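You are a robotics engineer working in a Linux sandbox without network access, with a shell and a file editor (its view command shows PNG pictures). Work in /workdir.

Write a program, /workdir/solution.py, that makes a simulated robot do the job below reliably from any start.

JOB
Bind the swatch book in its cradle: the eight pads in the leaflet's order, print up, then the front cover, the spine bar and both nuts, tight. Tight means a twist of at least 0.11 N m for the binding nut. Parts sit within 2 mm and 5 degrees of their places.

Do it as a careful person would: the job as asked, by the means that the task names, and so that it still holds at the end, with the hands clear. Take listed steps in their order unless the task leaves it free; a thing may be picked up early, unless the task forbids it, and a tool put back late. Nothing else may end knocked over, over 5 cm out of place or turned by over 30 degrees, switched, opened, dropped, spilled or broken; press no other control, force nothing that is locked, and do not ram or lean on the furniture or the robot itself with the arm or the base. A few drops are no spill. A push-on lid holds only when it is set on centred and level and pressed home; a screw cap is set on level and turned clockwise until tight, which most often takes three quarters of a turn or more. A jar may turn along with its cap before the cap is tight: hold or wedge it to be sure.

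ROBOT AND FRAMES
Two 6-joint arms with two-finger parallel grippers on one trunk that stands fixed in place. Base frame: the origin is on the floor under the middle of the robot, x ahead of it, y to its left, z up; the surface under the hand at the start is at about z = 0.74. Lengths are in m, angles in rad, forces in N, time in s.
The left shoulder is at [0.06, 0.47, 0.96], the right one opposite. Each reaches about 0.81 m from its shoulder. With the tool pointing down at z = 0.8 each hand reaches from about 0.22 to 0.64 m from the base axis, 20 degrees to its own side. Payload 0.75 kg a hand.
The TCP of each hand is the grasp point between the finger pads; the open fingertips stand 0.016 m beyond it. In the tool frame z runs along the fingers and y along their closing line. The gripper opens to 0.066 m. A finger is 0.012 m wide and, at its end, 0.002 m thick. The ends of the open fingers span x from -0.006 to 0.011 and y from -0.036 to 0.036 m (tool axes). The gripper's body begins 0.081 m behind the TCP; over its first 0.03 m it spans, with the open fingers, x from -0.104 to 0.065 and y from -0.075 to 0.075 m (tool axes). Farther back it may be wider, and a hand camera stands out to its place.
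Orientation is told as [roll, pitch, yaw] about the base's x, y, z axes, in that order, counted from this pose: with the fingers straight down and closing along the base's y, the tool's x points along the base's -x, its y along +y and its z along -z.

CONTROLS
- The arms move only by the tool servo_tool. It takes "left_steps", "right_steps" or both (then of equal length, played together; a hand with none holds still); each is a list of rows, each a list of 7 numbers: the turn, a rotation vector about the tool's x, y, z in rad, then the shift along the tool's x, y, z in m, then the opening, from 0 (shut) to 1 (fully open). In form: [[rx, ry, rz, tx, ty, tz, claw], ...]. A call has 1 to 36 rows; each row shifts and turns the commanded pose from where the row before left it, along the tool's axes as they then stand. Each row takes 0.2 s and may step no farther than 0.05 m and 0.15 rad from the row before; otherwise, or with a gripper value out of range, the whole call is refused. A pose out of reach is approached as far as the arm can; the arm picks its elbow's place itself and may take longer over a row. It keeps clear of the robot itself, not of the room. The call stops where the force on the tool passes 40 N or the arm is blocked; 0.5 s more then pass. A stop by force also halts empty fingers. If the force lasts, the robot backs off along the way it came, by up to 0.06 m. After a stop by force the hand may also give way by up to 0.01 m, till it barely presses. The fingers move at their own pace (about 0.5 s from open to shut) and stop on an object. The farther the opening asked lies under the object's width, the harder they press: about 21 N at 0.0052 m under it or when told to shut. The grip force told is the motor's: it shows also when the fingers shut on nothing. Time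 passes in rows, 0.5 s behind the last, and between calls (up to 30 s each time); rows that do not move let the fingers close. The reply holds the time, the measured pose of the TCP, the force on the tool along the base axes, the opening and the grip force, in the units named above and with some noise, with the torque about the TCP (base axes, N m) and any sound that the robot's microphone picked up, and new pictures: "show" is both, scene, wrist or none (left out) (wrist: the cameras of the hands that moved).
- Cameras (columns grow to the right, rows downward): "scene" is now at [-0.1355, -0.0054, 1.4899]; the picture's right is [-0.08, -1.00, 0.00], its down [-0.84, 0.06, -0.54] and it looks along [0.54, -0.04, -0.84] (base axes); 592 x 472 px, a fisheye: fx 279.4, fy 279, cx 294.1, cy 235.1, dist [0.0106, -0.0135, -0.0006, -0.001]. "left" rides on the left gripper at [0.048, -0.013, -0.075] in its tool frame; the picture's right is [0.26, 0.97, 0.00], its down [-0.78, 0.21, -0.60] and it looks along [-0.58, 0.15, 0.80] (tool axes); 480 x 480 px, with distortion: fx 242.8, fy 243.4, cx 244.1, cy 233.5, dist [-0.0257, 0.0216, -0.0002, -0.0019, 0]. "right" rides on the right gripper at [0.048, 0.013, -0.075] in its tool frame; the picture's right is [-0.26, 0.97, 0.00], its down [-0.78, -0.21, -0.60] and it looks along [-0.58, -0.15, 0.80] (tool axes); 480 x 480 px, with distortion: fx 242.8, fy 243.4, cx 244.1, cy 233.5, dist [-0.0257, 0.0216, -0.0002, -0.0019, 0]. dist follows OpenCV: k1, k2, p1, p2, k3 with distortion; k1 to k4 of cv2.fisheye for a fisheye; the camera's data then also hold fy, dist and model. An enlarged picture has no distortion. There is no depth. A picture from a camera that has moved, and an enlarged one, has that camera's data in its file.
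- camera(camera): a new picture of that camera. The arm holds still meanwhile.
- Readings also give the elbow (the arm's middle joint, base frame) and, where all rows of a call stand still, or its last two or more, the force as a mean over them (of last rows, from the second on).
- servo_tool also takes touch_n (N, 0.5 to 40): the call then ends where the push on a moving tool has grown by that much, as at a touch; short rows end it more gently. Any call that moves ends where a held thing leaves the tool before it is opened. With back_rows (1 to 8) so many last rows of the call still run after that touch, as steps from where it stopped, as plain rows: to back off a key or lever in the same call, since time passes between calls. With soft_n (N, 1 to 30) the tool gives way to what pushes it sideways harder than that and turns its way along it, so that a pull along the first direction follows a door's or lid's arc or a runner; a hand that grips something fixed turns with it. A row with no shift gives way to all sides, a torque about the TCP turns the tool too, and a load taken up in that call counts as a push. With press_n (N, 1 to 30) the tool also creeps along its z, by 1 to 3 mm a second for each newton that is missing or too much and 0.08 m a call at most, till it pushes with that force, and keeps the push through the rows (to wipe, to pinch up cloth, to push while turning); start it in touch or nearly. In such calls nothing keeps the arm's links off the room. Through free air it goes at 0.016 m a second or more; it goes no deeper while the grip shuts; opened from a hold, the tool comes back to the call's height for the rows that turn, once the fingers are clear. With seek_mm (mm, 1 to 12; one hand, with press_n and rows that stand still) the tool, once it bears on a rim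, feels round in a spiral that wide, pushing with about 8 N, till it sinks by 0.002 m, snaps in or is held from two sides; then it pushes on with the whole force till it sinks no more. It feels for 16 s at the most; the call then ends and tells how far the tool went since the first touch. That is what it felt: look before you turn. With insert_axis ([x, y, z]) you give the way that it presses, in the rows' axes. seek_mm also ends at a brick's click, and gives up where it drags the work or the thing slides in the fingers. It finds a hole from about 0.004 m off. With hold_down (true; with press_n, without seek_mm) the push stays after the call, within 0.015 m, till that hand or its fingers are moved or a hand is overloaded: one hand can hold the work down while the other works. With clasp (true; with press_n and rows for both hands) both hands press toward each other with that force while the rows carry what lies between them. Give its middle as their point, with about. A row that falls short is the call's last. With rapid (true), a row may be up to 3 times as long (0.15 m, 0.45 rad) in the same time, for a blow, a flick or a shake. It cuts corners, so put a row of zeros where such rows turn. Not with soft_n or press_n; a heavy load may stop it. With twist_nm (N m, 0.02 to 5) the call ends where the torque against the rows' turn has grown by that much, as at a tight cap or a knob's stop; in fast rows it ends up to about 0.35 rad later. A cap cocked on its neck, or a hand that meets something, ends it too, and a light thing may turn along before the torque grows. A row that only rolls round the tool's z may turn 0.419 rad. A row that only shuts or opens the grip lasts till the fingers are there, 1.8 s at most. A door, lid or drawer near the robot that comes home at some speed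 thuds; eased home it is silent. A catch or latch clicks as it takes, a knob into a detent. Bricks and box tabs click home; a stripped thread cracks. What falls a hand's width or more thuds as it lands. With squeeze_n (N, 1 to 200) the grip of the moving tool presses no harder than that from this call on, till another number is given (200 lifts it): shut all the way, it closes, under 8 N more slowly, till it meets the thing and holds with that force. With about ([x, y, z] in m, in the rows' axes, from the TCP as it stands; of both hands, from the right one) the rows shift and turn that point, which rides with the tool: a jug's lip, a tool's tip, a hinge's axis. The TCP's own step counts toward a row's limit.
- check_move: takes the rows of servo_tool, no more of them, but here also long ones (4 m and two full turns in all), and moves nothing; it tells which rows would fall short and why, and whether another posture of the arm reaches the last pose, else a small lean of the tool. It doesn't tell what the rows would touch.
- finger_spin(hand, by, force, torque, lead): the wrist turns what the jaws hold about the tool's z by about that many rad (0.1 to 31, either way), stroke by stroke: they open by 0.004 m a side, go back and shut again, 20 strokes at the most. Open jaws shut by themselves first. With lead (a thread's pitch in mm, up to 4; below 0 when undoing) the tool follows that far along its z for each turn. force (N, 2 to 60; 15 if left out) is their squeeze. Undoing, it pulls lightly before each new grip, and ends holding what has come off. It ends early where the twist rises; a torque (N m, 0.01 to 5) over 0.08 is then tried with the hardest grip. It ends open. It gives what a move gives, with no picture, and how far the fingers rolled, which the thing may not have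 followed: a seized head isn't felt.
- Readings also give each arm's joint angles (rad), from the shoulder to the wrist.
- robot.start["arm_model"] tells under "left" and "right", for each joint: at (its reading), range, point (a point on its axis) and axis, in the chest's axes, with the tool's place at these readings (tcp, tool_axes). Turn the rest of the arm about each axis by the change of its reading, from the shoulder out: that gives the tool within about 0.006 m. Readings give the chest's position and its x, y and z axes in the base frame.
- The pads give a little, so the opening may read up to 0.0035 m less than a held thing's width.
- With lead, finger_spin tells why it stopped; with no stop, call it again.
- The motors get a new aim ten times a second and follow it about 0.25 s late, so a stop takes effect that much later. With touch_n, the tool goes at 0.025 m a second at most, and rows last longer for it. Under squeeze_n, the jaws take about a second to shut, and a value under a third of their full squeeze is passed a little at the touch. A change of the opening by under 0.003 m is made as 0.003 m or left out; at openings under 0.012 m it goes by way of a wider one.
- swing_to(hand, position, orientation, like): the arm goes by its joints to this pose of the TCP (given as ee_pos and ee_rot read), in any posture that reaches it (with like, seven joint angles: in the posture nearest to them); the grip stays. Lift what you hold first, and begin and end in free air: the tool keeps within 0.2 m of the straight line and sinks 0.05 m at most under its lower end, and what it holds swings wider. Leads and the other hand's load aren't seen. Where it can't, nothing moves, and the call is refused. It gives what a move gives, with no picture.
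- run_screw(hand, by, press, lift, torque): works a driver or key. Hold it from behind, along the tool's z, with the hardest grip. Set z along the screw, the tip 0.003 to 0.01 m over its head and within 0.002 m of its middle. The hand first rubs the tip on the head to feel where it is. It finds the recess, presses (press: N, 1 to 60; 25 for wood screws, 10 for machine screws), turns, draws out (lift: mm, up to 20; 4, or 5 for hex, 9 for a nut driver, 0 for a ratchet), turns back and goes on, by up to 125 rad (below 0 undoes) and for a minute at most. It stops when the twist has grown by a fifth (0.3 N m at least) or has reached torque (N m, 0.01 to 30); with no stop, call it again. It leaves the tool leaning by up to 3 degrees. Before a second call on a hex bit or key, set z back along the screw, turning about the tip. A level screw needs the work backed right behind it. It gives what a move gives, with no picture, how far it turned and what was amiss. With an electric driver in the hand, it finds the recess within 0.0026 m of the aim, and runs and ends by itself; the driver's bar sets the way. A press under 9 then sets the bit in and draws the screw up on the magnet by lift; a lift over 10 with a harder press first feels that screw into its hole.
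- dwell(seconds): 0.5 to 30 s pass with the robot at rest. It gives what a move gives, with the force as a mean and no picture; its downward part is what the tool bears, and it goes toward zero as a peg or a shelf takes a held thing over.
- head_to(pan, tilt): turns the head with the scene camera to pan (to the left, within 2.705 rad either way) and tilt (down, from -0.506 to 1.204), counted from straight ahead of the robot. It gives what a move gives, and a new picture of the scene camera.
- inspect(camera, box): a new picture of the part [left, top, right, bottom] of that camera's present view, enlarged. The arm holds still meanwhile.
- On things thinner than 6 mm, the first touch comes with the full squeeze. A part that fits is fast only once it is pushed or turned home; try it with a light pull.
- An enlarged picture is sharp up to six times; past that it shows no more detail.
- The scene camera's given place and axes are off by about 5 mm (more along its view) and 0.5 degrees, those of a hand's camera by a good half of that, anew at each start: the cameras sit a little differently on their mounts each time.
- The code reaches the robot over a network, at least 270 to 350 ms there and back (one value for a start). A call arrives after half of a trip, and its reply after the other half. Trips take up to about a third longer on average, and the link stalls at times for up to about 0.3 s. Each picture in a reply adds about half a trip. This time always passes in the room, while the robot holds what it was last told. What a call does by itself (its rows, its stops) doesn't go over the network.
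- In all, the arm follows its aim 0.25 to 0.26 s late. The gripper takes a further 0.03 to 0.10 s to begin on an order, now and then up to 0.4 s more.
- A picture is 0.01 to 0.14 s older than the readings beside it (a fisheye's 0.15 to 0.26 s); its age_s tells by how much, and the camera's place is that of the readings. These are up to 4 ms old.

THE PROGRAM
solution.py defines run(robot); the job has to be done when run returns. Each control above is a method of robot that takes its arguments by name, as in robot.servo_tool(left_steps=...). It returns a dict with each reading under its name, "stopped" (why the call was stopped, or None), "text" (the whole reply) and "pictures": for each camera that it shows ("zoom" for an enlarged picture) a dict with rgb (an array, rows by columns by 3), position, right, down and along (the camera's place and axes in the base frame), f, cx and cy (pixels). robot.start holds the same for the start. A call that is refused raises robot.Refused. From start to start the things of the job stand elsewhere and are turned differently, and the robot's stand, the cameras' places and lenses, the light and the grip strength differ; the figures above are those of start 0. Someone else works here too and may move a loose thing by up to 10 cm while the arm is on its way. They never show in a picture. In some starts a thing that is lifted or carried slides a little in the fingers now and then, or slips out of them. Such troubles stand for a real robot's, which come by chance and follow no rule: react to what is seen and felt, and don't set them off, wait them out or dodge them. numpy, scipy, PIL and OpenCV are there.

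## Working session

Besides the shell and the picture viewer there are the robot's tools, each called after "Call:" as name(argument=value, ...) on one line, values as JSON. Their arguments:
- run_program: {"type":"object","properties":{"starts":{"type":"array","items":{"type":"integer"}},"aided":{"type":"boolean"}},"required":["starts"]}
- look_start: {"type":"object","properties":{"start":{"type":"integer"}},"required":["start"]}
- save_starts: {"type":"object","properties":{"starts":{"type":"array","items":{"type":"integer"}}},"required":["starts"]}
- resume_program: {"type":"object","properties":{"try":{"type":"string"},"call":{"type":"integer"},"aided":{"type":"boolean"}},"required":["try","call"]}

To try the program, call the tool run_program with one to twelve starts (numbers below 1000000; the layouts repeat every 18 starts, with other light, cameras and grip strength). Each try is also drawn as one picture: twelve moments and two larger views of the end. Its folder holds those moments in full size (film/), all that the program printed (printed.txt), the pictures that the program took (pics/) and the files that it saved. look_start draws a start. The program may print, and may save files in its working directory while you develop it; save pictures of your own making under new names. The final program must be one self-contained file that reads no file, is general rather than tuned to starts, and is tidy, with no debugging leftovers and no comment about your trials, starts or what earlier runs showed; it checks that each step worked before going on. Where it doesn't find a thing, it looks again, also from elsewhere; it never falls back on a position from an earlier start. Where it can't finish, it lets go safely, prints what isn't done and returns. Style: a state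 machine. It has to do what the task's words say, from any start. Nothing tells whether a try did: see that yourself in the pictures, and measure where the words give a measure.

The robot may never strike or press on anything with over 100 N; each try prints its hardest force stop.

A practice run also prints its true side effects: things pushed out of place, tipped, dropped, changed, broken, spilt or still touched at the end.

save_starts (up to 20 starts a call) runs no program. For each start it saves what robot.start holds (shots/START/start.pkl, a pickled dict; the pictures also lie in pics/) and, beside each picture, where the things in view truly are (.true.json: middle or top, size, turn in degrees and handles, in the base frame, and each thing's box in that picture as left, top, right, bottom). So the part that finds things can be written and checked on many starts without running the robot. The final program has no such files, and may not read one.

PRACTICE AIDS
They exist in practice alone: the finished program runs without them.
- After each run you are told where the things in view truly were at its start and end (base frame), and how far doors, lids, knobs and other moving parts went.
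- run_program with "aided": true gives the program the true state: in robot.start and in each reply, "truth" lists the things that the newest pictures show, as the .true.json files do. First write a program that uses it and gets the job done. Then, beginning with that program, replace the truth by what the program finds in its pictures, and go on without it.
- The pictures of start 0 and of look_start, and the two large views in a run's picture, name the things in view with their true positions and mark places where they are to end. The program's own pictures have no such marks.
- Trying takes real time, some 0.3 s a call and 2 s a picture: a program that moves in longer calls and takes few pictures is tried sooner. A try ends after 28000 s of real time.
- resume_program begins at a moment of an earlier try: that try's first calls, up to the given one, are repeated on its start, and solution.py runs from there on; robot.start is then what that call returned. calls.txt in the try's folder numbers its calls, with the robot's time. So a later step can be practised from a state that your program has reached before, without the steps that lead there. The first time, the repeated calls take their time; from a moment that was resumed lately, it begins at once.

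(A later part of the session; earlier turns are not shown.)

```bash
cd /workdir && cat src/e_find.py src/f_grasp.py
```

```text
# ---------------------------------------------------------------- finding the parts from the head

TABLE_Z, REST_Z, RAIL_Z, BACK_Z, RAIL_PITCH = 0.74, 0.746, 0.758, 0.765, 0.084


class Plan:
    """The table as from straight above, put together from several views; rows run along x, columns along y."""

    def __init__(self, views, z, low, high, cell):
        self.low, self.cell, self.z = np.array(low), cell, z
        x, y = np.meshgrid(np.arange(low[0], high[0], cell), np.arange(low[1], high[1], cell), indexing="ij")
        points = np.stack([x, y, np.full_like(x, z)], -1)
        total, weight = np.zeros(x.shape + (3,), np.float32), np.zeros(x.shape, np.float32)
        for view in views:
            uv = view.project(points)
            w = np.minimum(uv, np.array(view.rgb.shape[1::-1]) - 1 - uv).min(-1).astype(np.float32) * view.shows(uv)
            total += view.colours(uv) * w[..., None]
            weight += w
        self.known = weight > 0
        self.image = total / np.maximum(weight, 1e-6)[..., None]
        seen = self.image[self.known]
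        plain = seen[np.ptp(np.log(seen + 10), axis=1) < 0.35]
        self.grey = np.median(plain[plain.sum(1) > np.percentile(plain.sum(1), 30)], axis=0)
        self.image[~self.known] = self.grey

    def point(self, row, column):
        return self.low + self.cell * np.array([row, column])

    def plates(self, shapes, count):
        """For each shape, the poses at which the picture has the most of its outline."""
        image = np.sqrt(self.image + 8)
        height, width = image.shape[:2]
        side = int(np.hypot(height, width))
        found = [[] for _ in shapes]
        for yaw in np.radians(np.arange(-180, 0, 3.0)):
            c, s = np.cos(yaw), np.sin(yaw)
            A = np.array([[s, c, 0], [c, -s, 0]])
            A[:, 2] = np.array([width, height]) / 2 - A[:, :2] @ [side / 2, side / 2]
            turned = cv2.warpAffine(image, A, (side, side), flags=cv2.INTER_LINEAR | cv2.WARP_INVERSE_MAP, borderMode=cv2.BORDER_REPLICATE)
            inside = cv2.warpAffine(self.known.astype(np.uint8), A, (side, side), flags=cv2.WARP_INVERSE_MAP)
            along, across = cv2.Sobel(turned, -1, 1, 0, scale=0.125), cv2.Sobel(turned, -1, 0, 1, scale=0.125)
            for shape, best in zip(shapes, found):
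                a, b = round(shape.length / 2 / self.cell), round(shape.width / 2 / self.cell)
                long = self.edge_strength(across, (a // 2, 1))
                short = self.edge_strength(along, (1, 3 * b // 2))
                score = sum(np.roll(long, (i * b, j * a // 4), (0, 1)) for i in (1, -1) for j in (3, 1, -1, -3)) / 12
                score = inside * (score + (np.roll(short, a, 1) + np.roll(short, -a, 1)) / 6)
                if shape is BAR:
                    face = cv2.blur(turned, (3 * a // 2, b)) / np.sqrt(self.grey + 8)
                    score *= (face.min(-1) > 0.92) & (np.ptp(face, axis=-1) < 0.15)
                for v, u in zip(*np.nonzero((score > 0.45) & (score == cv2.dilate(score, np.ones((15, 15)))))):
                    column, row = A @ [u, v, 1]
                    best.append((score[v, u], *self.point(row, column), yaw))
        return [self.distinct(best, count) for best in found]

    def tint(self, colour):
        return np.log((colour + 10) / (self.grey + 10))

    def spots(self, count):
        """Small brass-coloured spots."""
        tint = self.tint(self.image)
        brass = np.clip(np.minimum(tint[..., 0], tint[..., 1] + 0.2) - tint[..., 2], 0, 0.7).astype(np.float32)
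        score = cv2.GaussianBlur(brass, (0, 0), 0.005 / self.cell) - 2 * cv2.GaussianBlur(brass, (0, 0), 0.025 / self.cell) + 0.1
        peaks = np.nonzero((score > 0.15) & (score == cv2.dilate(score, np.ones((9, 9)))))
        return self.distinct([(score[r, c], *self.point(r, c), 0.0) for r, c in zip(*peaks)], count)

    def locate(self, view, spread):
        """The camera pose near the view's own at which its colours agree best with the plan's, and how well."""
        def marks(image):
            log = np.log(image + 15)
            return log - 0.7 * log.mean(-1, keepdims=True)

        rows, columns = np.nonzero(self.known[::4, ::4])
        points = np.column_stack([self.low + 4 * self.cell * np.column_stack([rows, columns]), np.full(len(rows), self.z)])
        near = view.shows(view.project(points), -40) & (unit(points - view.pose[:3, 3]) @ view.pose[:3, 2] > 0.6)
        if near.sum() < 100:
            return view.pose, 0.0
        keep = np.flatnonzero(near)[::1 + near.sum() // 1200]
        points = points[keep]
        expected = marks(cv2.GaussianBlur(self.image, (0, 0), 1.5))[4 * rows[keep], 4 * columns[keep]]
        seen = marks(cv2.GaussianBlur(view.image, (0, 0), 3))
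        random = np.random.default_rng(0)
        mean, scatter = np.zeros(6), np.diag(np.square(spread))
        for count in [500] + 11 * [120]:
            trials = random.multivariate_normal(mean, scatter, count)
            uv = view.pixels(np.array([apply(inverse(view.pose @ small(x)), points) for x in trials]))
            w = view.shows(uv)[..., None].astype(np.float32)
            a, b = cv2.remap(seen, uv.astype(np.float32), None, cv2.INTER_NEAREST), expected[None]
            a, b = [w * (m - (w * m).sum(1, keepdims=True) / (w.sum(1, keepdims=True) + 1)) for m in (a, b)]
            score = (a * b).sum((1, 2)) / np.sqrt((a * a).sum((1, 2)) * (b * b).sum((1, 2)) + 1e-6)
            best = trials[np.argsort(0.004 * np.square(trials / spread).sum(1) - score)[:16]]
            scatter = 0.3 * scatter + 0.7 * np.cov(best.T) + 0.2 * np.outer(best.mean(0) - mean, best.mean(0) - mean)
            mean = best.mean(0)
        return view.pose @ small(mean), score.max()

    @staticmethod
    def edge_strength(gradient, window):
        g = cv2.blur(gradient, window)
        g = cv2.dilate(cv2.transform(g * g, np.ones((1, 3))), np.ones((3, 1) if window[1] == 1 else (1, 3)))
        return g / (g + 0.35 ** 2)

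    @staticmethod
    def distinct(found, count):
        kept = []
        for _, x, y, yaw in sorted(found, reverse=True):
            if len(kept) < count and all(np.hypot(x - k[0], y - k[1]) > 0.012 for k in kept):
                kept.append((x, y, yaw))
        return kept


COLOURS = {"purple": (0.0, -0.64, 0.05), "blue": (-0.75, -0.14, 0.37), "green": (-0.69, -0.02, -0.52),
           "yellow": (0.5, 0.45, -0.6), "orange": (0.45, 0.03, -0.7), "red": (0.4, -0.78, -0.62),
           "pink": (0.45, 0.12, 0.33), "white": (0.53, 0.56, 0.58), "black": (-0.65, -0.6, -0.52),
           "steel": (0.23, 0.26, 0.3), "brass": (-0.1, -0.25, -1.0)}
PAD_COLOURS = list(COLOURS)[:8]


def colour_gap(tint, name):
    """How unlike a named colour a tint is; tints are logarithms of a colour over the table's."""
    d = tint - COLOURS[name]
    return np.hypot(np.linalg.norm(d - d.mean()), 0.6 * d.mean())


def sighted(views, shape, M, reach=7):
    """Fits a flat-lying part; gives its pose, a grade from 0 to 1, and its colour."""
    views = [v for v in views if v.shows(v.project(M[:3, 3]), 0)]
    if not views:
        return M, 0.0, np.zeros(3)
    M, fit = fit_part(views, shape, M, ON_TABLE * [0.004, 0.004, 1, 1, 1, 0.04], reach)
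    k = int(np.argmax([s.share for s in fit.searches]))
    colour = face_colour(views[k], shape, inverse(views[k].pose) @ M)
    if colour is None:
        return M, 0.0, np.zeros(3)
    marks = fit.support(k, (POST,)) if shape is BACK else fit.support(k, (HOLE,))
    return levelled(M), min(fit.support(k, (RIM,)) + 0.1, marks + 0.35, 1.0), colour


def find_parts(plan, views, ground):
    """All parts that lie in view, as {name: [pose, ...]} with the likeliest first."""
    plates, bars = plan.plates([PAD, BAR], 18)
    seen = []
    for x, y, yaw in plates:
        M, grade, colour = max((sighted(views, PAD, flat(x, y, RAIL_Z + PAD.thickness, yaw + turn)) for turn in (0, np.pi)),
                               key=lambda s: s[1])
        name = min(PAD_COLOURS + ["black"], key=lambda n: colour_gap(plan.tint(colour), n))
        if colour_gap(plan.tint(colour), name) > 0.45:
            continue
        if name != "black":
            seen.append((name, M, grade))
            continue
        back = max((sighted(views, BACK, flat(x + dx, y, BACK_Z, yaw)) for dx in (-0.004, 0.004)), key=lambda s: s[1])
        if back[1] > 0.7:
            seen.append(("back", *back[:2]))
        else:
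            seen.append(("cover", *sighted(views, COVER, flat(*M[:2, 3], RAIL_Z + COVER.thickness, yaw_of(M)))[:2]))
    for x, y, yaw in bars[:8]:
        seen.append(("bar", *sighted(views, BAR, flat(x, y, RAIL_Z + BAR.thickness, yaw))[:2]))
    eye = views[0].pose[:3, 3]
    for x, y, _ in plan.spots(8):
        heights = np.arange(TABLE_Z + 0.09, TABLE_Z - 0.0005, -0.002)
        centres = eye + np.outer((eye[2] - heights - 0.007) / (eye[2] - plan.z), [x, y, plan.z] - eye)
        k = np.argmax(ground.under(centres) > heights - 0.001)
        M, grade, colour = sighted(views, NUT, flat(*centres[k, :2], heights[k] + NUT.thickness, 0), 5)
        seen.append(("nut", M, grade if colour_gap(plan.tint(colour), "brass") < 0.7 else 0))
    found = {}
    for name, M, grade in sorted(seen, key=lambda s: -s[2]):
        if grade > 0.7 and all(np.linalg.norm((M - N)[:2, 3]) > 0.015 for N in found.get(name, [])):
            found.setdefault(name, []).append(M)
    return found


def read_leaflet(view):
    """The pads' colours as panels 2 to 9 of the leaflet show them and the leaflet's corners in the picture, or None."""
    light = cv2.GaussianBlur(view.image.min(-1), (0, 0), 0.8)
    readings = []
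    for level in np.percentile(light, 98) * np.arange(0.92, 0.6, -0.04):
        paper = cv2.morphologyEx((light > level).astype(np.uint8), cv2.MORPH_CLOSE, np.ones((5, 5)))
        paper = cv2.drawContours(paper, cv2.findContours(paper, cv2.RETR_EXTERNAL, cv2.CHAIN_APPROX_NONE)[0], -1, 1, -1)
        outlines = cv2.findContours(cv2.morphologyEx(paper, cv2.MORPH_OPEN, np.ones((31, 31))), cv2.RETR_EXTERNAL, cv2.CHAIN_APPROX_NONE)[0]
        if not outlines:
            continue
        outline = max(outlines, key=cv2.contourArea)[:, 0]
        corners = np.float32([outline[np.argmax(outline @ way)] for way in ((-1, -1), (1, -1), (1, 1), (-1, 1))])
        if cv2.contourArea(corners) < 0.05 * light.size:
            continue
        sheet = cv2.warpPerspective(view.image, cv2.getPerspectiveTransform(corners, np.float32([[0, 0], [500, 0], [500, 400], [0, 400]])), (500, 400))
        white = np.percentile(sheet.reshape(-1, 3), 75, axis=0)
        tints = []
        for panel in range(1, 9):
            u, v = 58 + 96 * (panel % 5), 99 + 114 * (panel // 5)
            tints.append(np.log((np.median(sheet[v - 4:v + 5, u - 18:u + 19], axis=(0, 1)) + 10) / (white + 10)) + 0.5)
        gaps = np.array([[colour_gap(tint, name) for name in PAD_COLOURS] for tint in tints])
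        panels, colours = linear_sum_assignment(gaps)
        readings.append((gaps[panels, colours].max(), [PAD_COLOURS[k] for k in colours], corners))
    best = min(readings, key=lambda r: r[0], default=None)
    return best[1:] if best and best[0] < 0.4 else None


class Head:
    """The scene camera. Its axes, levelled on the pads, are the table's axes for everything else."""

    AIMS = [(-0.1, 0.8), (0.1, 0.7), (-0.3, 0.9)]

    def __init__(self, robot):
        self.robot, self.error, self.turns, self.levelled = robot, np.eye(4), 0, False
        self.whole = self.leaflet = self.plan = None

    def turn(self):
        """Takes the next of its aims."""
        pan, tilt = self.AIMS[self.turns % len(self.AIMS)]
        self.turns += 1
        self.whole = View(self.robot.head_to(pan=pan, tilt=tilt)["pictures"]["scene"])

    def zoom(self, point, half):
        size = np.array(self.whole.rgb.shape[1::-1])
        u, v = np.clip(self.whole.project(np.array(point, float)), half, size - half).astype(int).tolist()
        view = View(self.robot.inspect(camera="scene", box=[u - half, v - half, u + half, v + half])["pictures"]["zoom"])
        view.pose = self.whole.pose @ self.error @ inverse(self.whole.pose) @ view.pose
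        if self.leaflet is not None:
            view.cover(self.leaflet @ view.pose[:3, :3], 3)
        return view

    def read_order(self):
        view = self.zoom([0.8, 0.02, 0.87], 100)
        reading = read_leaflet(view)
        if reading:
            self.leaflet = view.rays(reading[1])
            return reading[0]
        return None

    def survey(self, ground):
        self.views = [self.zoom([0.49, y, 0.76], 70) for y in (0.24, -0.07, -0.38)]
        return self.find(ground)

    def find(self, ground):
        self.plan = Plan(self.views, 0.762, (0.22, -0.6), (0.82, 0.5), 0.002)
        return find_parts(self.plan, self.views, ground)

    def level(self, names, found, ground):
        """Levels the camera on the named pads, and finds the parts anew."""
        for _ in range(2):
            self.tilt([found[name][0] for name in names if name in found])
            found = self.find(ground)
        self.levelled = True
        return found

    def tilt(self, pads):
        """Corrects the camera's height and tilt so that pads on their rails come out at their true size."""
        eye = self.views[0].pose[:3, 3].copy()
        H, g = np.diag(1 / np.square([0.008, 0.01, 0.01])), np.zeros(3)
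        for M in pads:
            N, _ = fit_part([v for v in self.views if v.shows(v.project(M[:3, 3]), 30)], PAD, M, np.array([0.03] * 3 + [0.01, 0.01, 0.04]), 4)
            lever = np.array([1, N[1, 3] - eye[1], eye[0] - N[0, 3]]) / 0.001
            H += np.outer(lever, lever)
            g += lever * (M[2, 3] - N[2, 3]) / 0.001
        x = np.linalg.solve(H, g)
        change = shift(eye) @ small([0, 0, x[0], x[1], x[2], 0]) @ shift(-eye)
        self.error = inverse(self.whole.pose) @ change @ self.whole.pose @ self.error
        self.leaflet = self.leaflet @ change[:3, :3].T
        for view in self.views:
            view.pose = change @ view.pose


# ---------------------------------------------------------------- choosing grasps

TOE = shift(Fingers.TOE)
UNDERSIDE = np.array([[x, side * y, z] for side in (1, -1) for x, y, z in (
    (-0.103, 0.021, -0.095), (-0.07, 0.021, -0.085), (-0.045, 0.02, -0.075), (-0.03, 0.075, -0.081))])
OPEN_FINGERS = np.array([[x, side * y, z] for side in (1, -1) for x, y, z in ((0.0, 0.02, 0.015), (-0.006, 0.024, 0.0), (0.01, 0.02, 0.015))])


class Ground:
    """How high things stand on the table: boxes given by the pose of their top face, their length and their width."""

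    def __init__(self, level, boxes=()):
        self.level, self.boxes = level, [(inverse(levelled(M)), np.array([length, width]) / 2, M[2, 3]) for M, length, width in boxes]

    def under(self, points, near=0.0):
        height = np.full(len(points), self.level)
        for back, half, top in self.boxes:
            height = np.where((np.abs(apply(back, points)[:, :2]) < half + near).all(1), np.maximum(height, top), height)
        return height

    def clearance(self, points, near):
        return (points[:, 2] - self.under(points, near)).min()


def plate_grasp(shape, end, offset, lean, side, room):
    """The tool's pose in a plate's axes, gripping its long edges with the fingers pointing along end * x.

    offset is from the middle toward the hand, side tips the wrist toward -y, and room is what is free under the plate."""
    R = leaning(0 if end > 0 else np.pi, lean, end * side)
    drop = (shape.width * np.cos(side) + shape.thickness * abs(np.sin(side))) * abs(np.sin(side))
    depth = min(max(0.0035, shape.thickness + 0.002 - drop / 2), shape.thickness + room - drop - 0.0005)
    if depth < min(0.003, 0.8 * shape.thickness):
        return None
    down = unit(R[2, 1] * R[:, 1] - EZ)
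    toe = np.array([-end * offset, 0, -shape.thickness / 2]) + down * (depth - shape.thickness / 2 + drop / 2) / np.cos(side)
    return frame(R, toe) @ inverse(TOE)


def nut_grasp(lean, depth=0.009):
    """The tool's pose in a nut's axes; x is the way the fingers lean."""
    return frame(leaning(0, lean), -depth * EZ) @ inverse(TOE)


def strain(arm, tool, ground):
    """A cost for a tool pose: how near it is to the arm's limits, and its housing to the things on the table."""
    clear = ground.clearance(apply(tool, UNDERSIDE), 0.012)
    if clear < 0.001:
        return np.inf
    q = arm.joints_for(tool, 0.001)
    margin = arm.margin(q)
    if margin < 0.012:
        return np.inf
    straight = max(0.0, 0.9 - q[2] + arm.chain.crook) / 0.15
    return (max(0.0, 0.09 - margin) / 0.025) ** 2 + straight ** 2 + (max(0.0, 0.02 - clear) / 0.01) ** 2


def best_grasp(arm, shape, poses, room, nearest=0.0):
    """The cost and the grasp that suit an arm best for a plate at all of these poses, no nearer to its middle than given."""
    sides = (0, 3, 6, 10, 14, 18) if shape.width < 0.03 else (0, 3, 6, 8)
    options = sorted(((side * np.sqrt(shape.width) / 0.9) ** 2 + ((offset - 0.03) / 0.022) ** 2 + ((lean - 30) / 12) ** 2, offset, lean, side)
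                     for offset in shape.grips if offset >= nearest for lean in (24, 30, 35, 39, 43, 47, 52) for side in sides)
    end = np.sign(arm.inward * poses[0][1, 0])
    toward = np.sign(poses[0][:3, 1] @ (poses[0][:3, 3] - arm.chain.shoulder))
    best, ground = (np.inf, None), Ground(RAIL_Z + PAD.thickness)
    for cost, offset, lean, side in options:
        if cost >= best[0]:
            break
        grasp = plate_grasp(shape, end, offset, np.radians(lean), np.radians(toward * side), room)
        for M in poses if grasp is not None else ():
            if cost < best[0]:
                cost += strain(arm, M @ grasp, ground)
        if grasp is not None and cost < best[0]:
            best = cost, grasp
            chosen = offset, lean, side  #DEV
    note("  grasp", arm.hand, len(poses), best[0], chosen if best[1] is not None else None)  #DEV
    return best


def best_azimuth(arm, point, lean, ground):
    """The cost and the nut's axes that suit an arm best for a nut whose top is at a point."""
    options = []
    for degrees in range(-30, 121, 5):
        M = flat(*point, arm.inward * np.radians(degrees))
        tool = M @ nut_grasp(lean)
        crowded = sum(ground.clearance(apply(tool, OPEN_FINGERS), near) < 0 for near in (0.0, 0.004, 0.008))
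        options.append((strain(arm, tool, ground) + 3 * crowded + ((degrees - 70) / 60) ** 2, M))
    return min(options, key=lambda o: o[0])


def best_stroke(arm, point, ground):
    """The cost, the lean, and the first and last azimuth of the best clockwise swing with the fingertips at a point."""
    azimuths = np.sort(arm.inward * np.radians(np.arange(-10, 111, 2.0)))[::-1]
    best = np.inf, None, None
    for lean in np.radians([25, 33, 40, 46, 50, 54]):
        tools = [flat(*point, a) @ nut_grasp(lean, 0.0) for a in azimuths]
        costs = np.array([strain(arm, tool, ground) for tool in tools])
        rolls = np.array([arm.joints_for(tool, 0.001)[5] for tool in tools])
        for count in (16, 13, 11, 9, 7):
            for k in range(len(azimuths) - count):
                part = slice(k, k + count + 1)
                cost = costs[part].max() + 1.2 * (16 - count) + ((lean - 0.58) / 0.2) ** 2
                if cost < best[0] and np.ptp(rolls[part]) < 2:
                    best = cost, lean, azimuths[[k, k + count]]
    return best


class Winder:
    """Turns a nut on its post by swinging the leaning hand to and fro about it. End 0 is where a stroke begins."""

    OPEN = 0.52

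    def __init__(self, arm, point, lean, azimuths):
        self.arm, self.grasp, self.azimuths = arm, nut_grasp(lean, 0.0), azimuths
        self.spots, self.leads = np.array([point, point]), np.zeros((2, 3))
        self.turned, self.twists = 0.0, []

    def pose(self, share, offset):
        weights = np.array([1 - share, share])
        return flat(*(weights @ self.spots + offset), weights @ self.azimuths) @ self.grasp

    def swing(self, end, lift):
        """Swings to one end with the fingertips lifted by so much; gives the shift by which they miss their place."""
        arm = self.arm
        path = [arm.joints_for(self.pose(share, self.leads[end] + lift * EZ)) for share in np.linspace(1 - end, end, 6)[1:]]
        if arm.follow(path, 0.025, free=False, squeeze_n=200):
            raise Trouble(f"the {arm.hand} arm met something")
        return self.spots[end] + lift * EZ - (arm.tool @ TOE)[:3, 3]

    def practise(self, end, lift=0.0, gain=0.7):
        """Swings with open fingers and makes up for the miss in later swings; True if they stand well."""
        self.arm.claw = self.OPEN
        miss = self.swing(end, lift)
        self.leads[end] = np.clip(self.leads[end] + gain * np.clip(miss, -0.005, 0.005), -0.012, 0.012)
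        note("  practise", end, lift, miss * 1e3, self.leads[end] * 1e3, self.twist())  #DEV
        return np.hypot(*miss[:2]) < 0.002 and abs(miss[2]) < 0.0015

    def twist(self):
        """The torque against a clockwise turn about the post, with what the joints' friction adds."""
        arm = self.arm
        return (arm.moment + np.cross(arm.tool[:3, 3] - self.spots[1], arm.force))[2]

    def stroke(self):
        """Grips, turns and swings back; gives by how much the twist lay over that of the loose nut."""
        self.arm.claw = 0.0
        miss = self.swing(1, -0.001)
        note("  stroke", len(self.twists), miss * 1e3, self.arm.force, self.arm.moment, self.twist(), self.arm.width)  #DEV
        if abs(self.arm.width - NUT.width) > 0.005:
            raise Trouble("the nut isn't in the fingers")
        self.turned += self.azimuths[0] - self.azimuths[1]
        self.twists.append(self.twist())
        return self.twists[-1] - np.median(self.twists[:max(3, len(self.twists) - 5)][-20:])
```

```bash
cd /workdir && sed -n 1,280p src/g_job.py
```

```text
# ---------------------------------------------------------------- the job

NUTS = {"first nut": -POST_X, "second nut": POST_X}


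def shape_of(name):
    return NUT if name in NUTS else {"cover": COVER, "bar": BAR, "back": BACK}.get(name, PAD)


def distance(A, B):
    return np.linalg.norm((A - B)[:2, 3])


class Binder:
    """The state machine. Each state does one step, checks it and returns the next state."""

    TRIES = 6

    def __init__(self, robot):
        self.robot = robot
        self.arms = [Arm(robot, "left"), Arm(robot, "right")]
        self.head = Head(robot)
        self.todo = ["pads", "cover", "bar", *NUTS]
        self.parts, self.nuts, self.rails, self.misses = {}, [], [], []
        self.stacked, self.top, self.troubles = 0.0, BACK, 0
        self.arm = self.placer = self.seer = self.origin = self.drawn = None
        self.calibrated = self.on_post = False

    @property
    def shape(self):
        return shape_of(self.todo[0])

    def use(self, arm):
        """Makes an arm the working one, with the other out of its way."""
        for other in self.arms:
            if other is not arm:
                other.park()
        self.arm = arm

    def done(self):
        self.parts.pop(self.todo.pop(0), None)
        self.troubles, self.misses, self.on_post = 0, [], False
        return self.choose

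    # -- looking

    def find(self):
        """Updates where the parts lie from the head's pictures; gives the names of those that are needed now and not seen."""
        if self.todo[0] == "pads":
            self.todo[:1] = self.head.read_order() or ["pads"]
        if self.todo[0] == "pads":
            return ["leaflet"]
        found = self.head.survey(self.ground())
        plates = [name for name in self.todo if name not in (*NUTS, "rest")] + ["back"] * (self.top is BACK)
        if not self.head.levelled and all(name in found for name in plates):
            found = self.head.level([name for name in plates if shape_of(name) is PAD], found, self.ground())
        for poses in found.values():
            poses.sort(key=lambda M: sum(distance(M, N) < 0.01 for N in self.misses) // 2)
        self.parts.update({name: found[name][0] for name in plates if name in found})
        self.nuts = [M for M in found.get("nut", []) if distance(M, self.parts.get("back", np.eye(4))) > 0.09]
        if self.todo[0] in NUTS:
            return [] if self.nuts or self.on_post else ["nut"]
        return [name for name in (plates[:1] if self.calibrated else plates) if name not in found]

    def survey(self):
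        self.use(None)
        if self.head.whole is None:
            self.head.turn()
        for _ in Head.AIMS:
            missing = self.find()
            note("survey", missing, {k: np.round(M[:3, 3], 3).tolist() for k, M in self.parts.items()}, [M[:3, 3] * 1e3 for M in self.nuts]); keep("plan", self.head.plan.image if self.head.plan else np.zeros((9, 9, 3)))  #DEV
            if not missing:
                return self.choose if self.calibrated else self.calibrate
            self.head.turn()
        raise Trouble("not found: " + ", ".join(missing))

    def sight(self, arm):
        """Finds a hand's camera from the parts in its picture, and refits the arm's errors."""
        view = arm.look()
        guesses = [self.head.plan.locate(view, np.repeat([0.012, 0.045], 3) * (0.5 if arm.sightings else 1))[0], view.pose]
        best = 0, None, None
        for view.pose in guesses:
            names = [name for name, M in self.parts.items() if name != "back" and 0.03 < (inverse(view.pose) @ M)[2, 3] < 0.35
                     and view.shows(view.project(apply(M, shape_of(name).face))).mean() > 0.4]
            for reach in (18, 8) if names else ():
                fit = Fit([(view, shape_of(name), lambda x, M=self.parts[name]: inverse(view.pose @ small(x)) @ M) for name in names],
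                          np.repeat([0.015, 0.08], 3), reach)
                view.pose = view.pose @ small(fit.x)
            support = [fit.support(k, (RIM,)) for k in range(len(names))]
            if sum(support) > best[0] and np.median(support) > 0.6:
                best = sum(support), view.pose, fit.information
        note("sight", arm.hand, best[0], None if best[1] is None else gap(arm.tool @ arm.mount, best[1]) * 1e3)  #DEV
        if best[1] is not None:
            arm.sightings.append((arm.q.copy(), *best[1:]))
            arm.refit()

    def calibrate(self):
        """Lets both hands look at the parts from several sides, to learn where they truly are."""
        before = dict(self.parts)
        for arm in self.arms:
            self.use(arm)
            arm.sightings, arm.errors = [], 0 * arm.errors
            own = sorted((M[:3, 3] for name, M in self.parts.items() if shape_of(name) is PAD), key=lambda p: arm.inward * p[1])[:4]
            near, far = min(own, key=lambda p: p[0]), max(own, key=lambda p: p[0])
            middle, book = self.parts["bar"][:3, 3], self.parts["back"][:3, 3]
            looks = [((near + far) / 2, 0.13, 0.0, 0.6), (near, 0.1, 0.4, 0.4), (0.3 * near + 0.7 * far, 0.09, -0.6, 0.7),
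                     (middle - [0.02, 0.04 * arm.inward, 0], 0.1, 0.0, 0.65), ((book + middle) / 2 - 0.08 * arm.inward * EY, 0.12, -0.5, 0.8),
                     ((near + far) / 2, 0.1, -1.2, 0.6)]
            for point, height, turn, lean in looks:
                arm.travel(frame(leaning(arm.inward * (np.pi / 2 + turn), lean), point + height * EZ))
                arm.mounted = arm.mounted or arm.measure_mount()
                if arm.mounted:
                    self.sight(arm)
            note(arm.hand, "errors", arm.errors * 1e3)  #DEV
        self.use(None)
        missing = self.find()
        note("moved", missing, {k: np.round(gap(M, self.parts[k])[[0, 1, 5]] * 1e3, 1).tolist() for k, M in before.items() if distance(M, self.parts[k]) > 0.001}); keep("plan", self.head.plan.image)  #DEV
        if missing or any(distance(M, self.parts[name]) > 0.004 for name, M in before.items() if name != "back"):
            raise Trouble("things were moved while the hands looked at them")
        if any(len(arm.sightings) < 4 for arm in self.arms):
            raise Trouble("a hand's camera doesn't show the parts")
        self.calibrated, self.troubles = True, 0
        return self.choose

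    def see(self, arm, shape, M, spread, reach, tag):
        """A part's pose by a hand's picture, looked for around M with a spread along and about its axes; None if it isn't there."""
        view, spread = arm.look(), np.array(spread)
        for other in self.arms:
            if other is not arm and other.held is not None:
                Fingers(other.width).hide(view, inverse(view.pose) @ other.tool)
        steps = [2 * sign * np.eye(6)[k] * spread for k in (1, 0, 4, 5, 2) if spread[k] > 0.001 for sign in (1, -1)]
        best = 0.0, None
        for step in [np.zeros(6)] + steps:
            N, fit = fit_part([view], shape, M @ small(step), spread, reach)
            share = 0.5 if shape is NUT else 0.25
            grade = (1 - share) * fit.support(0, (RIM,)) + share * fit.support(0, (HOLE,))
            if grade > best[0] + 0.02:
                best = grade, N
            if grade > 0.84:
                break
        note(tag, arm.hand, gap(M, best[1] if best[1] is not None else M) * 1e3, best[0], "*" if step.any() else "", None if tag != "above" or best[1] is None else face_colour(view, shape, inverse(view.pose) @ best[1])); snap(tag, view, (shape, best[1] if best[1] is not None else M))  #DEV
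        return best[1] if best[0] > 0.65 else None

    def see_held(self, reach=8):
        """Finds how the part lies in the working hand."""
        arm, shape = self.arm, self.shape
        spread = [0.002, 0.002, 0.0002, 0.005, 0.005, 1e-5] if shape is NUT else [0.003, 0.003, 0.003, 0.05, 0.05, 0.03]
        M = self.see(arm, shape, arm.tool @ arm.held, spread, reach, "held") if abs(arm.width - shape.width) < 0.005 else None
        if M is None:
            raise Trouble(f"the {self.todo[0]} has left its place in the fingers")
        arm.held = inverse(arm.tool) @ M

    def seat(self, shape, height):
        """A plate's pose on the posts with its underside at a height over the back cover."""
        return self.parts["back"] @ shift(0, POST_Y - shape.hole_y, height + shape.thickness)

    def see_book(self, arm, top, stacked):
        """Finds the posts and the topmost plate of a stack as this arm sees them; True if both are there."""
        view, book = arm.look(), self.parts["back"]
        eye, lying = inverse(view.pose), inverse(book) @ self.seat(top, stacked - top.thickness)
        loose = np.array([0.0006, 0.0006, 0.001, 0.02, 0.01, 0.009]) * (0.01 if top is BACK else 1)
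        fit = Fit([(view, top, lambda x: eye @ book @ small(x[:6]) @ lying @ small(x[6:])),
                   (view, Posts(stacked), lambda x: eye @ book @ small(x[:6]))],
                  np.r_[0.003, 0.003, 0.002, 0.005, 0.005, 0.015, loose], 12)
        M = book @ small(fit.x[:6])
        note("book", arm.hand, fit.x * 1e3, fit.support(0, (RIM,)), fit.support(1, (POST,)), fit.support(1, (TIP,)))  #DEV
        snap("book", view, (top, M @ lying @ small(fit.x[6:])), (Posts(stacked), M))  #DEV
        if fit.support(0, (RIM,)) < 0.65 or fit.support(1, (POST, TIP)) < 0.4:
            return False
        tips = shift(0, POST_Y, POST_HEIGHT)
        self.parts["back"], self.seer = levelled(M @ tips) @ inverse(tips), arm
        return True

    def visit_book(self, arm, top, stacked):
        """Looks at the book from one place after another; True once it is seen as expected."""
        self.use(arm)
        arm.claw = 1.0
        _, grasp = best_grasp(arm, PAD, [self.seat(PAD, POST_HEIGHT)], 1.0)
        for back, up, aside in ((0.015, 0.025, 0.0), (0.03, 0.04, -0.015), (0.005, 0.03, 0.012)):
            arm.travel(shift(aside, -back * arm.inward, 0) @ self.seat(PAD, POST_HEIGHT + up) @ grasp, 0.86)
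            if self.see_book(arm, top, stacked):
                return True
        return False

    def ground(self, post=None, nut=None):
        """What is known to stand on the table, but for one loose nut and the nut on one post."""
        boxes = [(M, 0.022, 0.022) for M in self.nuts if M is not nut]
        for M in self.rails:
            boxes += [(M, RAIL.length, RAIL.width), (M @ shift(0, 0, REST_Z - RAIL_Z), 0.12, RAIL_PITCH)]
        if "back" in self.parts:
            boxes += [(self.parts["back"] @ shift(0, 0, 0.005), 0.18, 0.08), (self.parts["back"] @ shift(0, 0, self.stacked - 0.003), 0.15, 0.052)]
            boxes += [(self.parts["back"] @ shift(x, POST_Y, POST_HEIGHT + 0.006), 0.02, 0.02) for x in NUTS.values() if x != post]
        return Ground(TABLE_Z, boxes)

    # -- taking and leaving

    def take(self, arm, shape, M, grasp):
        """Comes down on a part that lies at about M, and grips it."""
        nut = shape is NUT
        arm.claw = arm.claw_for(shape, 0.008)
        arm.travel(shift(0, 0, 0.027) @ M @ grasp)
        N = self.see(arm, shape, M, [0.005, 0.005, 0.0002, 0.003, 0.003, 1e-5] if nut else [0.005, 0.005, 0.003, 0.015, 0.015, 0.04], 16, "above")
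        if N is not None:
            arm.hover(shift(0, 0, 0.011 if nut else 0.009) @ N @ grasp @ TOE, TOE, (0.0015, 0.003, 0.02, 0.05) if nut else (0.002, 0.004, 0.025, 0.02))
            N = self.see(arm, shape, N, [0.002, 0.002, 0.0002, 0.003, 0.003, 1e-5] if nut else [0.003, 0.003, 0.002, 0.015, 0.015, 0.02], 8, "down")
        if N is None:
            self.misses.append(M)
            raise Trouble(f"the {self.todo[0]} isn't where it was")
        arm.sink(TOE, (N @ grasp @ TOE)[2, 3])
        note("at grasp", gap(N @ grasp, arm.tool) * 1e3)  #DEV
        arm.fingers(0.0, 5, squeeze_n=14)
        note("width", arm.width)  #DEV
        if abs(arm.width - shape.width) > 0.005:
            raise Trouble(f"the {self.todo[0]} isn't in the fingers")
        arm.held = inverse(arm.tool) @ N

    @staticmethod
    def release(arm, rise=0.035):
        arm.fingers(min(1.0, (arm.width + 0.014) / arm.FULL_WIDTH))
        arm.held = None
        arm.rise(rise)

    def put_down(self, goal):
        """Sets the part in the working hand down with its top at a pose."""
        arm = self.arm
        arm.travel(shift(0, 0, 0.02) @ goal @ inverse(arm.held))
        arm.hover(shift(0, 0, 0.006) @ goal, arm.held, (0.0015, 0.003, 0.03, 0.04))
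        arm.sink(arm.held, goal[2, 3] - 0.001, 0.004)
        self.release(arm)

    def choose(self):
        if not self.todo:
            return self.finish
        if self.todo[0] in NUTS:
            return self.screw if self.on_post else self.choose_nut
        return self.return_rest if self.todo[0] == "rest" else self.choose_plate

    def pick(self):
        self.use(self.picker)
        self.take(self.arm, self.shape, self.origin, self.grasp)
        if self.shape is not NUT and abs(self.origin[2, 3] - self.shape.thickness - RAIL_Z) < 0.004:
            self.rails = [M for M in self.rails if distance(M, self.origin) > 0.05] + [self.origin @ shift(0, 0, -self.shape.thickness)]
        self.arm.rise(0.035)
        self.see_held(16)
        if self.shape is NUT:
            return self.set_nut if self.placer else self.relay_nut
        return self.thread if self.placer is self.arm else self.hand_over

    # -- plates

    def choose_plate(self):
        """Settles which arm picks the next plate and which one threads it, and how they grip it."""
        shape, self.origin = self.shape, self.parts[self.todo[0]]
        seats = [self.seat(shape, height + 0.003) for height in (self.stacked, POST_HEIGHT)]
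        room = max(0.0, self.origin[2, 3] - shape.thickness - REST_Z - 0.001)
        plans = []
        for arm, other in (self.arms, self.arms[::-1]):
            cost, grasp = best_grasp(arm, shape, [self.origin] + seats, min(room, 0.006))
            plans.append((cost, arm, grasp, arm, grasp))
            if cost > 5:
                (first, picking), (second, placing) = best_grasp(arm, shape, [self.origin], room, 0.05), best_grasp(other, shape, seats, 0.006)
                plans.append((first + second + 4 + 50 * (first > 9), arm, picking, other, placing))
        cost, self.picker, self.grasp, self.placer, self.placing = min(plans, key=lambda p: p[0])
        if cost > 50 and shape is PAD and self.drawn is None and self.free_rail() is not None:
            return self.draw_rest
        if np.isinf(cost):
            raise Trouble(f"the {self.todo[0]} is out of reach")
        if self.seer is not self.placer and not self.visit_book(self.placer, self.top, self.stacked):
            raise Trouble("the book isn't as it was")
        return self.pick

    def free_rail(self):
        """An emptied rail in the same row as the next pad, nearer to the robot; None if there is none."""
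        way = -np.sign(self.origin[0, 1]) * self.origin[:3, 1]
        rails = (shift(k * RAIL_PITCH * way - PAD.thickness * EZ) @ self.origin for k in (2, 3, 1))
        return next((R for R in rails if all(distance(R, M) > 0.05 for M in self.parts.values())
                     and any(distance(R, M) < 0.11 for M in self.rails)), None)
```

```bash
cd /workdir && sed -n 281,520p src/g_job.py; cat m1.py; nproc; free -g
```

```text
    def slide_rest(self, arm, rail, way):
        """Grips a rest by an emptied rail and slides it over the table."""
        self.use(arm)
        _, grasp = best_grasp(arm, RAIL, [rail, shift(way) @ rail], 0.004)
        if grasp is None:
            raise Trouble("the rest is out of reach")
        arm.claw = arm.claw_for(RAIL, 0.013)
        arm.travel(shift(0, 0, 0.025) @ rail @ grasp)
        arm.hover(shift(0, 0, 0.012) @ rail @ grasp @ TOE, TOE, (0.003, 0.004, 0.03, 0.02))
        reached = arm.sink(TOE, (rail @ grasp @ TOE)[2, 3])
        snap("rail", arm.look(), (RAIL, rail))  #DEV
        if reached:
            arm.fingers(0.0, 5, squeeze_n=14)
        note("rail", reached, arm.width)  #DEV
        if not reached or abs(arm.width - RAIL.width) > 0.005:
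            raise Trouble("the rest's rail isn't in the fingers")
        start = arm.tool
        arm.glide(shift(way) @ start, 0.005, free=False)
        moved = shift((arm.tool - start)[:3, 3] * [1, 1, 0])
        note("slid", way * 1e3, gap(start, arm.tool) * 1e3, moved[:3, 3] * 1e3, arm.force)  #DEV
        self.release(arm)
        self.rails = [moved @ M if abs((inverse(rail) @ M)[0, 3]) < 0.02 else M for M in self.rails]
        return moved @ rail

    def draw_rest(self):
        """Draws a rest nearer along its row, as far as it takes to reach the next pad."""
        arm = min(self.arms, key=lambda a: np.linalg.norm(self.origin[:3, 3] - a.chain.shoulder))
        rail = self.free_rail()
        ways = [length * unit((rail - self.origin)[:3, 3] * [1, 1, 0]) for length in np.arange(0.04, 0.13, 0.01)]
        way = next((w for w in ways if best_grasp(arm, PAD, [shift(w) @ self.origin], 0.011, 0.05)[0] < 3.5), ways[-1])
        self.drawn = arm, self.slide_rest(arm, rail, way), -way
        self.todo.insert(1, "rest")
        return self.survey

    def return_rest(self):
        self.slide_rest(*self.drawn)
        self.drawn = None
        self.done()
        return self.survey

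    def hand_over(self):
        """Holds the plate out between the arms, and lets the other hand take it by its free end."""
        giver, taker, ground = self.arm, self.placer, Ground(RAIL_Z + PAD.thickness)
        places = [flat(x, y, 0.805, yaw_of(self.parts["back"])) for x in (0.34, 0.38, 0.42) for y in (-0.05, 0.0, 0.05)]
        place = min(places, key=lambda M: strain(giver, M @ inverse(giver.held), ground) + strain(taker, M @ self.placing, ground)
                    + np.hypot(M[0, 3] - 0.4, M[1, 3]))
        giver.travel(place @ inverse(giver.held))
        self.see_held()
        self.take(taker, self.shape, giver.tool @ giver.held, self.placing)
        self.release(giver)
        self.use(taker)
        self.see_held(16)
        return self.thread

    def thread(self):
        """Brings the plate's holes over the posts, lowers it onto the stack and lets go."""
        arm, shape = self.arm, self.shape
        holes, floor = shift(0, shape.hole_y, -shape.thickness), self.parts["back"][2, 3]
        arm.travel(self.seat(shape, POST_HEIGHT + 0.014) @ inverse(arm.held), 0.87)
        goal = self.seat(shape, POST_HEIGHT + 0.003) @ holes
        for _ in range(5):
            self.see_held()
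            arm.hover(goal, arm.held @ holes, (0.0006, 0.002, 0.02, 0.007))
            snap("hover", arm.look(), (shape, arm.tool @ arm.held), (Posts(0.05), self.parts["back"]))  #DEV
            if arm.sink(arm.held @ holes, floor + POST_HEIGHT - 0.004, 0.005):
                self.see_held()
                if apply(arm.tool @ arm.held, shape.holes)[:, 2].max() - shape.thickness < floor + POST_HEIGHT - 0.0015:
                    break
            arm.rise(0.03)
        else:
            raise Trouble(f"the {self.todo[0]} doesn't go on the posts")
        toes = apply(inverse(arm.held), [Fingers(arm.width).corners(Fingers.TOE, side) for side in (1, -1)])
        low = max(self.stacked, 0.004) + max(0.0, -shape.thickness - toes[:, 2].min()) + 0.001
        arm.sink(arm.held @ holes, floor + low, over=goal[:3, 3])
        note("released", ((arm.tool @ arm.held @ holes)[2, 3] - floor - self.stacked) * 1e3, (low - self.stacked) * 1e3)  #DEV
        snap("low", arm.look(), (shape, arm.tool @ arm.held), (Posts(low + 0.005), self.parts["back"]))  #DEV
        self.release(arm, floor + POST_HEIGHT + 0.035 - arm.tool[2, 3])
        stacked = self.stacked + shape.thickness
        if not (self.see_book(arm, shape, stacked) or self.visit_book(arm, shape, stacked)):
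            raise Trouble(f"the {self.todo[0]} doesn't lie on the book")
        self.stacked, self.top = stacked, shape
        self.done()
        return self.survey if self.todo[0] in NUTS else self.choose

    # -- nuts

    def post(self, height):
        return apply(self.parts["back"], [NUTS[self.todo[0]], POST_Y, height])

    def choose_nut(self):
        """Settles which arm takes a nut to the next post; where none reaches both, the nut goes by way of an emptied rail."""
        nut = min(self.nuts, key=lambda M: sum(distance(M, N) < 0.01 for N in self.misses) // 2)
        ground, plans = self.ground(NUTS[self.todo[0]], nut), []
        rail = max(self.rails[-2:], key=lambda M: -M[0, 3]) @ shift(0, 0, NUT.thickness)
        for arm in self.arms:
            for lean in np.radians([25, 33, 38, 42, 45]):
                cost, origin = best_azimuth(arm, nut[:3, 3], lean, ground)
                cost += ((lean - 0.58) / 0.2) ** 2
                for placer, point, extra in ((arm, self.post(self.stacked + 0.017), 0), (None, rail[:3, 3], 12)):
                    if np.isfinite(cost) and (placer or distance(nut, rail) > 0.02):
                        more, goal = best_azimuth(arm, point, lean, ground)
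                        plans.append((cost + more + extra, arm, origin, nut_grasp(lean), placer, goal))
        cost, self.picker, self.origin, self.grasp, self.placer, self.placing = min(plans, key=lambda p: p[0], default=[np.inf] * 6)
        if np.isinf(cost):
            self.misses += [nut, nut]
            raise Trouble("the nut is out of reach")
        note("nut plan", cost, self.picker.hand, bool(self.placer), np.degrees([np.arccos(-self.grasp[2, 2]), yaw_of(self.origin), yaw_of(self.placing)]))  #DEV
        self.nuts = [M for M in self.nuts if M is not nut]
        if self.placer and self.seer is not self.placer and self.todo[0] == "first nut" and not self.visit_book(self.placer, self.top, self.stacked):
            raise Trouble("the book isn't as it was")
        return self.pick

    def relay_nut(self):
        self.put_down(self.placing)
        self.nuts.insert(0, self.placing)
        return self.choose_nut

    def set_nut(self):
        """Lowers the nut over the post's tip, down to the thread."""
        arm, azimuth = self.arm, yaw_of(self.placing)
        bottom = shift(0, 0, -NUT.thickness)

        def over_tip(height, back=0.0):
            return flat(*self.post(POST_HEIGHT + height), azimuth) @ shift(-back, 0, 0)

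        for back in (0.022, 0.03, 0.016, 0.024):
            arm.travel(over_tip(0.012, back) @ inverse(arm.held @ bottom), 0.87)
            self.see_held(10)
            if not self.see_post(arm):
                continue
            arm.glide(over_tip(0.012) @ inverse(arm.held @ bottom))
            arm.hover(over_tip(0.003), arm.held @ bottom, (0.0005, 0.002, 0.02, 0.03))
            snap("hover", arm.look(), (NUT, arm.tool @ arm.held), (Posts(0.05), self.parts["back"]))  #DEV
            arm.sink(arm.held @ bottom, self.post(POST_HEIGHT - 0.006)[2], 0.003)
            note("nut depth", (self.post(POST_HEIGHT) - (arm.tool @ arm.held @ bottom)[:3, 3]) * 1e3); snap("sunk", arm.look(), (NUT, arm.tool @ arm.held))  #DEV
            if (arm.tool @ arm.held @ bottom)[2, 3] < self.post(POST_HEIGHT - 0.0025)[2]:
                self.release(arm, 0.025)
                self.on_post = True
                return self.screw
            arm.rise(0.02)
        raise Trouble("the nut doesn't go on the post")

    def see_post(self, arm):
        """Finds the bar and the next post's tip as this arm sees them, past the nut in its fingers; True if they are there."""
        view, book = arm.look(), self.parts["back"]
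        eye, post = inverse(view.pose), Posts(self.stacked, [NUTS[self.todo[0]]])
        rim = ring(np.zeros(3), NUT.radius, 12)[0]
        for M in [arm.tool @ arm.held] + [book @ shift(x, POST_Y, self.stacked + NUT.thickness) for name, x in NUTS.items() if name not in self.todo]:
            view.cover(apply(eye @ M, np.vstack([rim, rim - NUT.thickness * EZ])), 3)
        at, lying = book @ shift(NUTS[self.todo[0]], POST_Y, POST_HEIGHT), self.seat(BAR, self.stacked - BAR.thickness)
        fit = Fit([(view, BAR, lambda x: eye @ at @ small(x[:6]) @ flat(x[6], x[7], 0, x[8]) @ inverse(at) @ lying),
                   (view, post, lambda x: eye @ at @ small(x[:6]) @ inverse(at) @ book)],
                  np.array([0.003, 0.003, 0.001, 0.005, 0.005, 0.02, 0.0004, 0.0004, 0.005]), 12)
        M = at @ small(fit.x[:6])
        note("post", arm.hand, fit.x * 1e3, fit.support(0, (RIM,)), fit.support(1, (TIP,)))  #DEV
        snap("post", view, (BAR, M @ flat(*fit.x[6:8], 0, fit.x[8]) @ inverse(at) @ lying), (post, M @ inverse(at) @ book))  #DEV
        if fit.support(0, (RIM,)) < 0.55 or fit.support(1, (TIP,)) < 0.4:
            return False
        self.parts["back"], self.seer = levelled(M) @ inverse(at) @ book, None
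        return True

    def centre(self, winder, end, lift):
        """Sees the nut from one end of the stroke and moves that end onto it."""
        top = max(self.stacked + 0.0167 - 0.0008 * winder.turned / (2 * np.pi), self.stacked + NUT.thickness)
        M = self.see(self.arm, NUT, flat(*winder.spots[end, :2], self.post(top)[2], 0), [0.002, 0.002, 0.0002, 0.01, 0.01, 1e-5], 12, "nut")
        if M is None:
            return False
        winder.spots[end, :2] = M[:2, 3]
        return True

    def screw(self):
        """Turns the nut down, stroke by stroke, until it twists back hard."""
        point, ground = self.post(self.stacked + 0.0025), self.ground(NUTS[self.todo[0]])
        cost, lean, azimuths, arm = min(((*best_stroke(arm, point, ground), arm) for arm in self.arms), key=lambda p: p[0] + 2 * (p[3] is not self.arm))
        if np.isinf(cost):
            raise Trouble("the post is out of reach")
        note("stroke plan", arm.hand, cost, np.degrees([lean, *azimuths]))  #DEV
        self.use(arm)
        winder = Winder(arm, point, lean, azimuths)
        arm.claw = Winder.OPEN
        arm.travel(winder.pose(0, 0.022 * EZ), 0.87)
        seen = []
        for lift in (0.018, 0.009, 0.004, 0.001):
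            for end in (1, 0):
                winder.practise(end, lift)
                if lift > 0.005:
                    seen.append(self.centre(winder, end, lift))
            if lift > 0.005 and not any(seen):
                self.on_post = False
                raise Trouble("the nut isn't on its post")
        firm = 0
        while firm < 2:
            if winder.turned > 12 * 2 * np.pi:
                raise Trouble("the nut doesn't get tight")
            for _ in range(4):
                if winder.practise(0, gain=0.4):
                    break
                winder.practise(1)
            firm = firm + 1 if winder.stroke() > 0.15 else 0
            truth_note(self, winder)  #DEV
        arm.fingers(Winder.OPEN)
        arm.rise(0.03)
        return self.done()

    # -- ending

    def recover(self):
        """Puts back what a hand still holds, frees both hands and looks again."""
        for arm in sorted(self.arms, key=lambda a: a is self.arm):
            if arm is self.arm and arm.held is not None and arm.width > 0.008:
                arm.rise(max(0.01, BACK_Z + POST_HEIGHT + 0.035 - arm.tool[2, 3]))
                places = [self.origin] + [M @ shift(0, 0, self.shape.thickness) for M in self.rails if self.shape is not NUT]
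                self.put_down(min(places, key=lambda M: strain(arm, M @ inverse(arm.held), Ground(TABLE_Z)) + 3 * (M is not self.origin)))
            elif not arm.parked:
                self.release(arm, 0.02)
        return self.survey

    def finish(self):
        self.use(None)
        print("The book is bound.")

    def give_up(self):
        for step in (self.recover, lambda: self.use(None)):
            try:
                step()
            except (Trouble, self.robot.Refused) as trouble:
                print("While letting go:", trouble)
        print("Not done:", ", ".join(self.todo))

    def run(self, state=None):
        state = state or self.survey
        while state:
            checkpoint(self, state)  #DEV
            try:
                state = state()
            except (Trouble, self.robot.Refused) as trouble:
                print(f"In {state.__name__}: {trouble}")
                note("TROUBLE", trouble); trouble_picture(self)  #DEV
                self.troubles += 1
                state = self.recover if self.troubles < self.TRIES else self.give_up

def run(robot):
    b,state=resumed(Spy(robot),*RESUME)
    b.run(state)
2
               total        used        free      shared  buff/cache   available
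Mem:               3           0           3           0           0           3
Swap:              0           0           0
```

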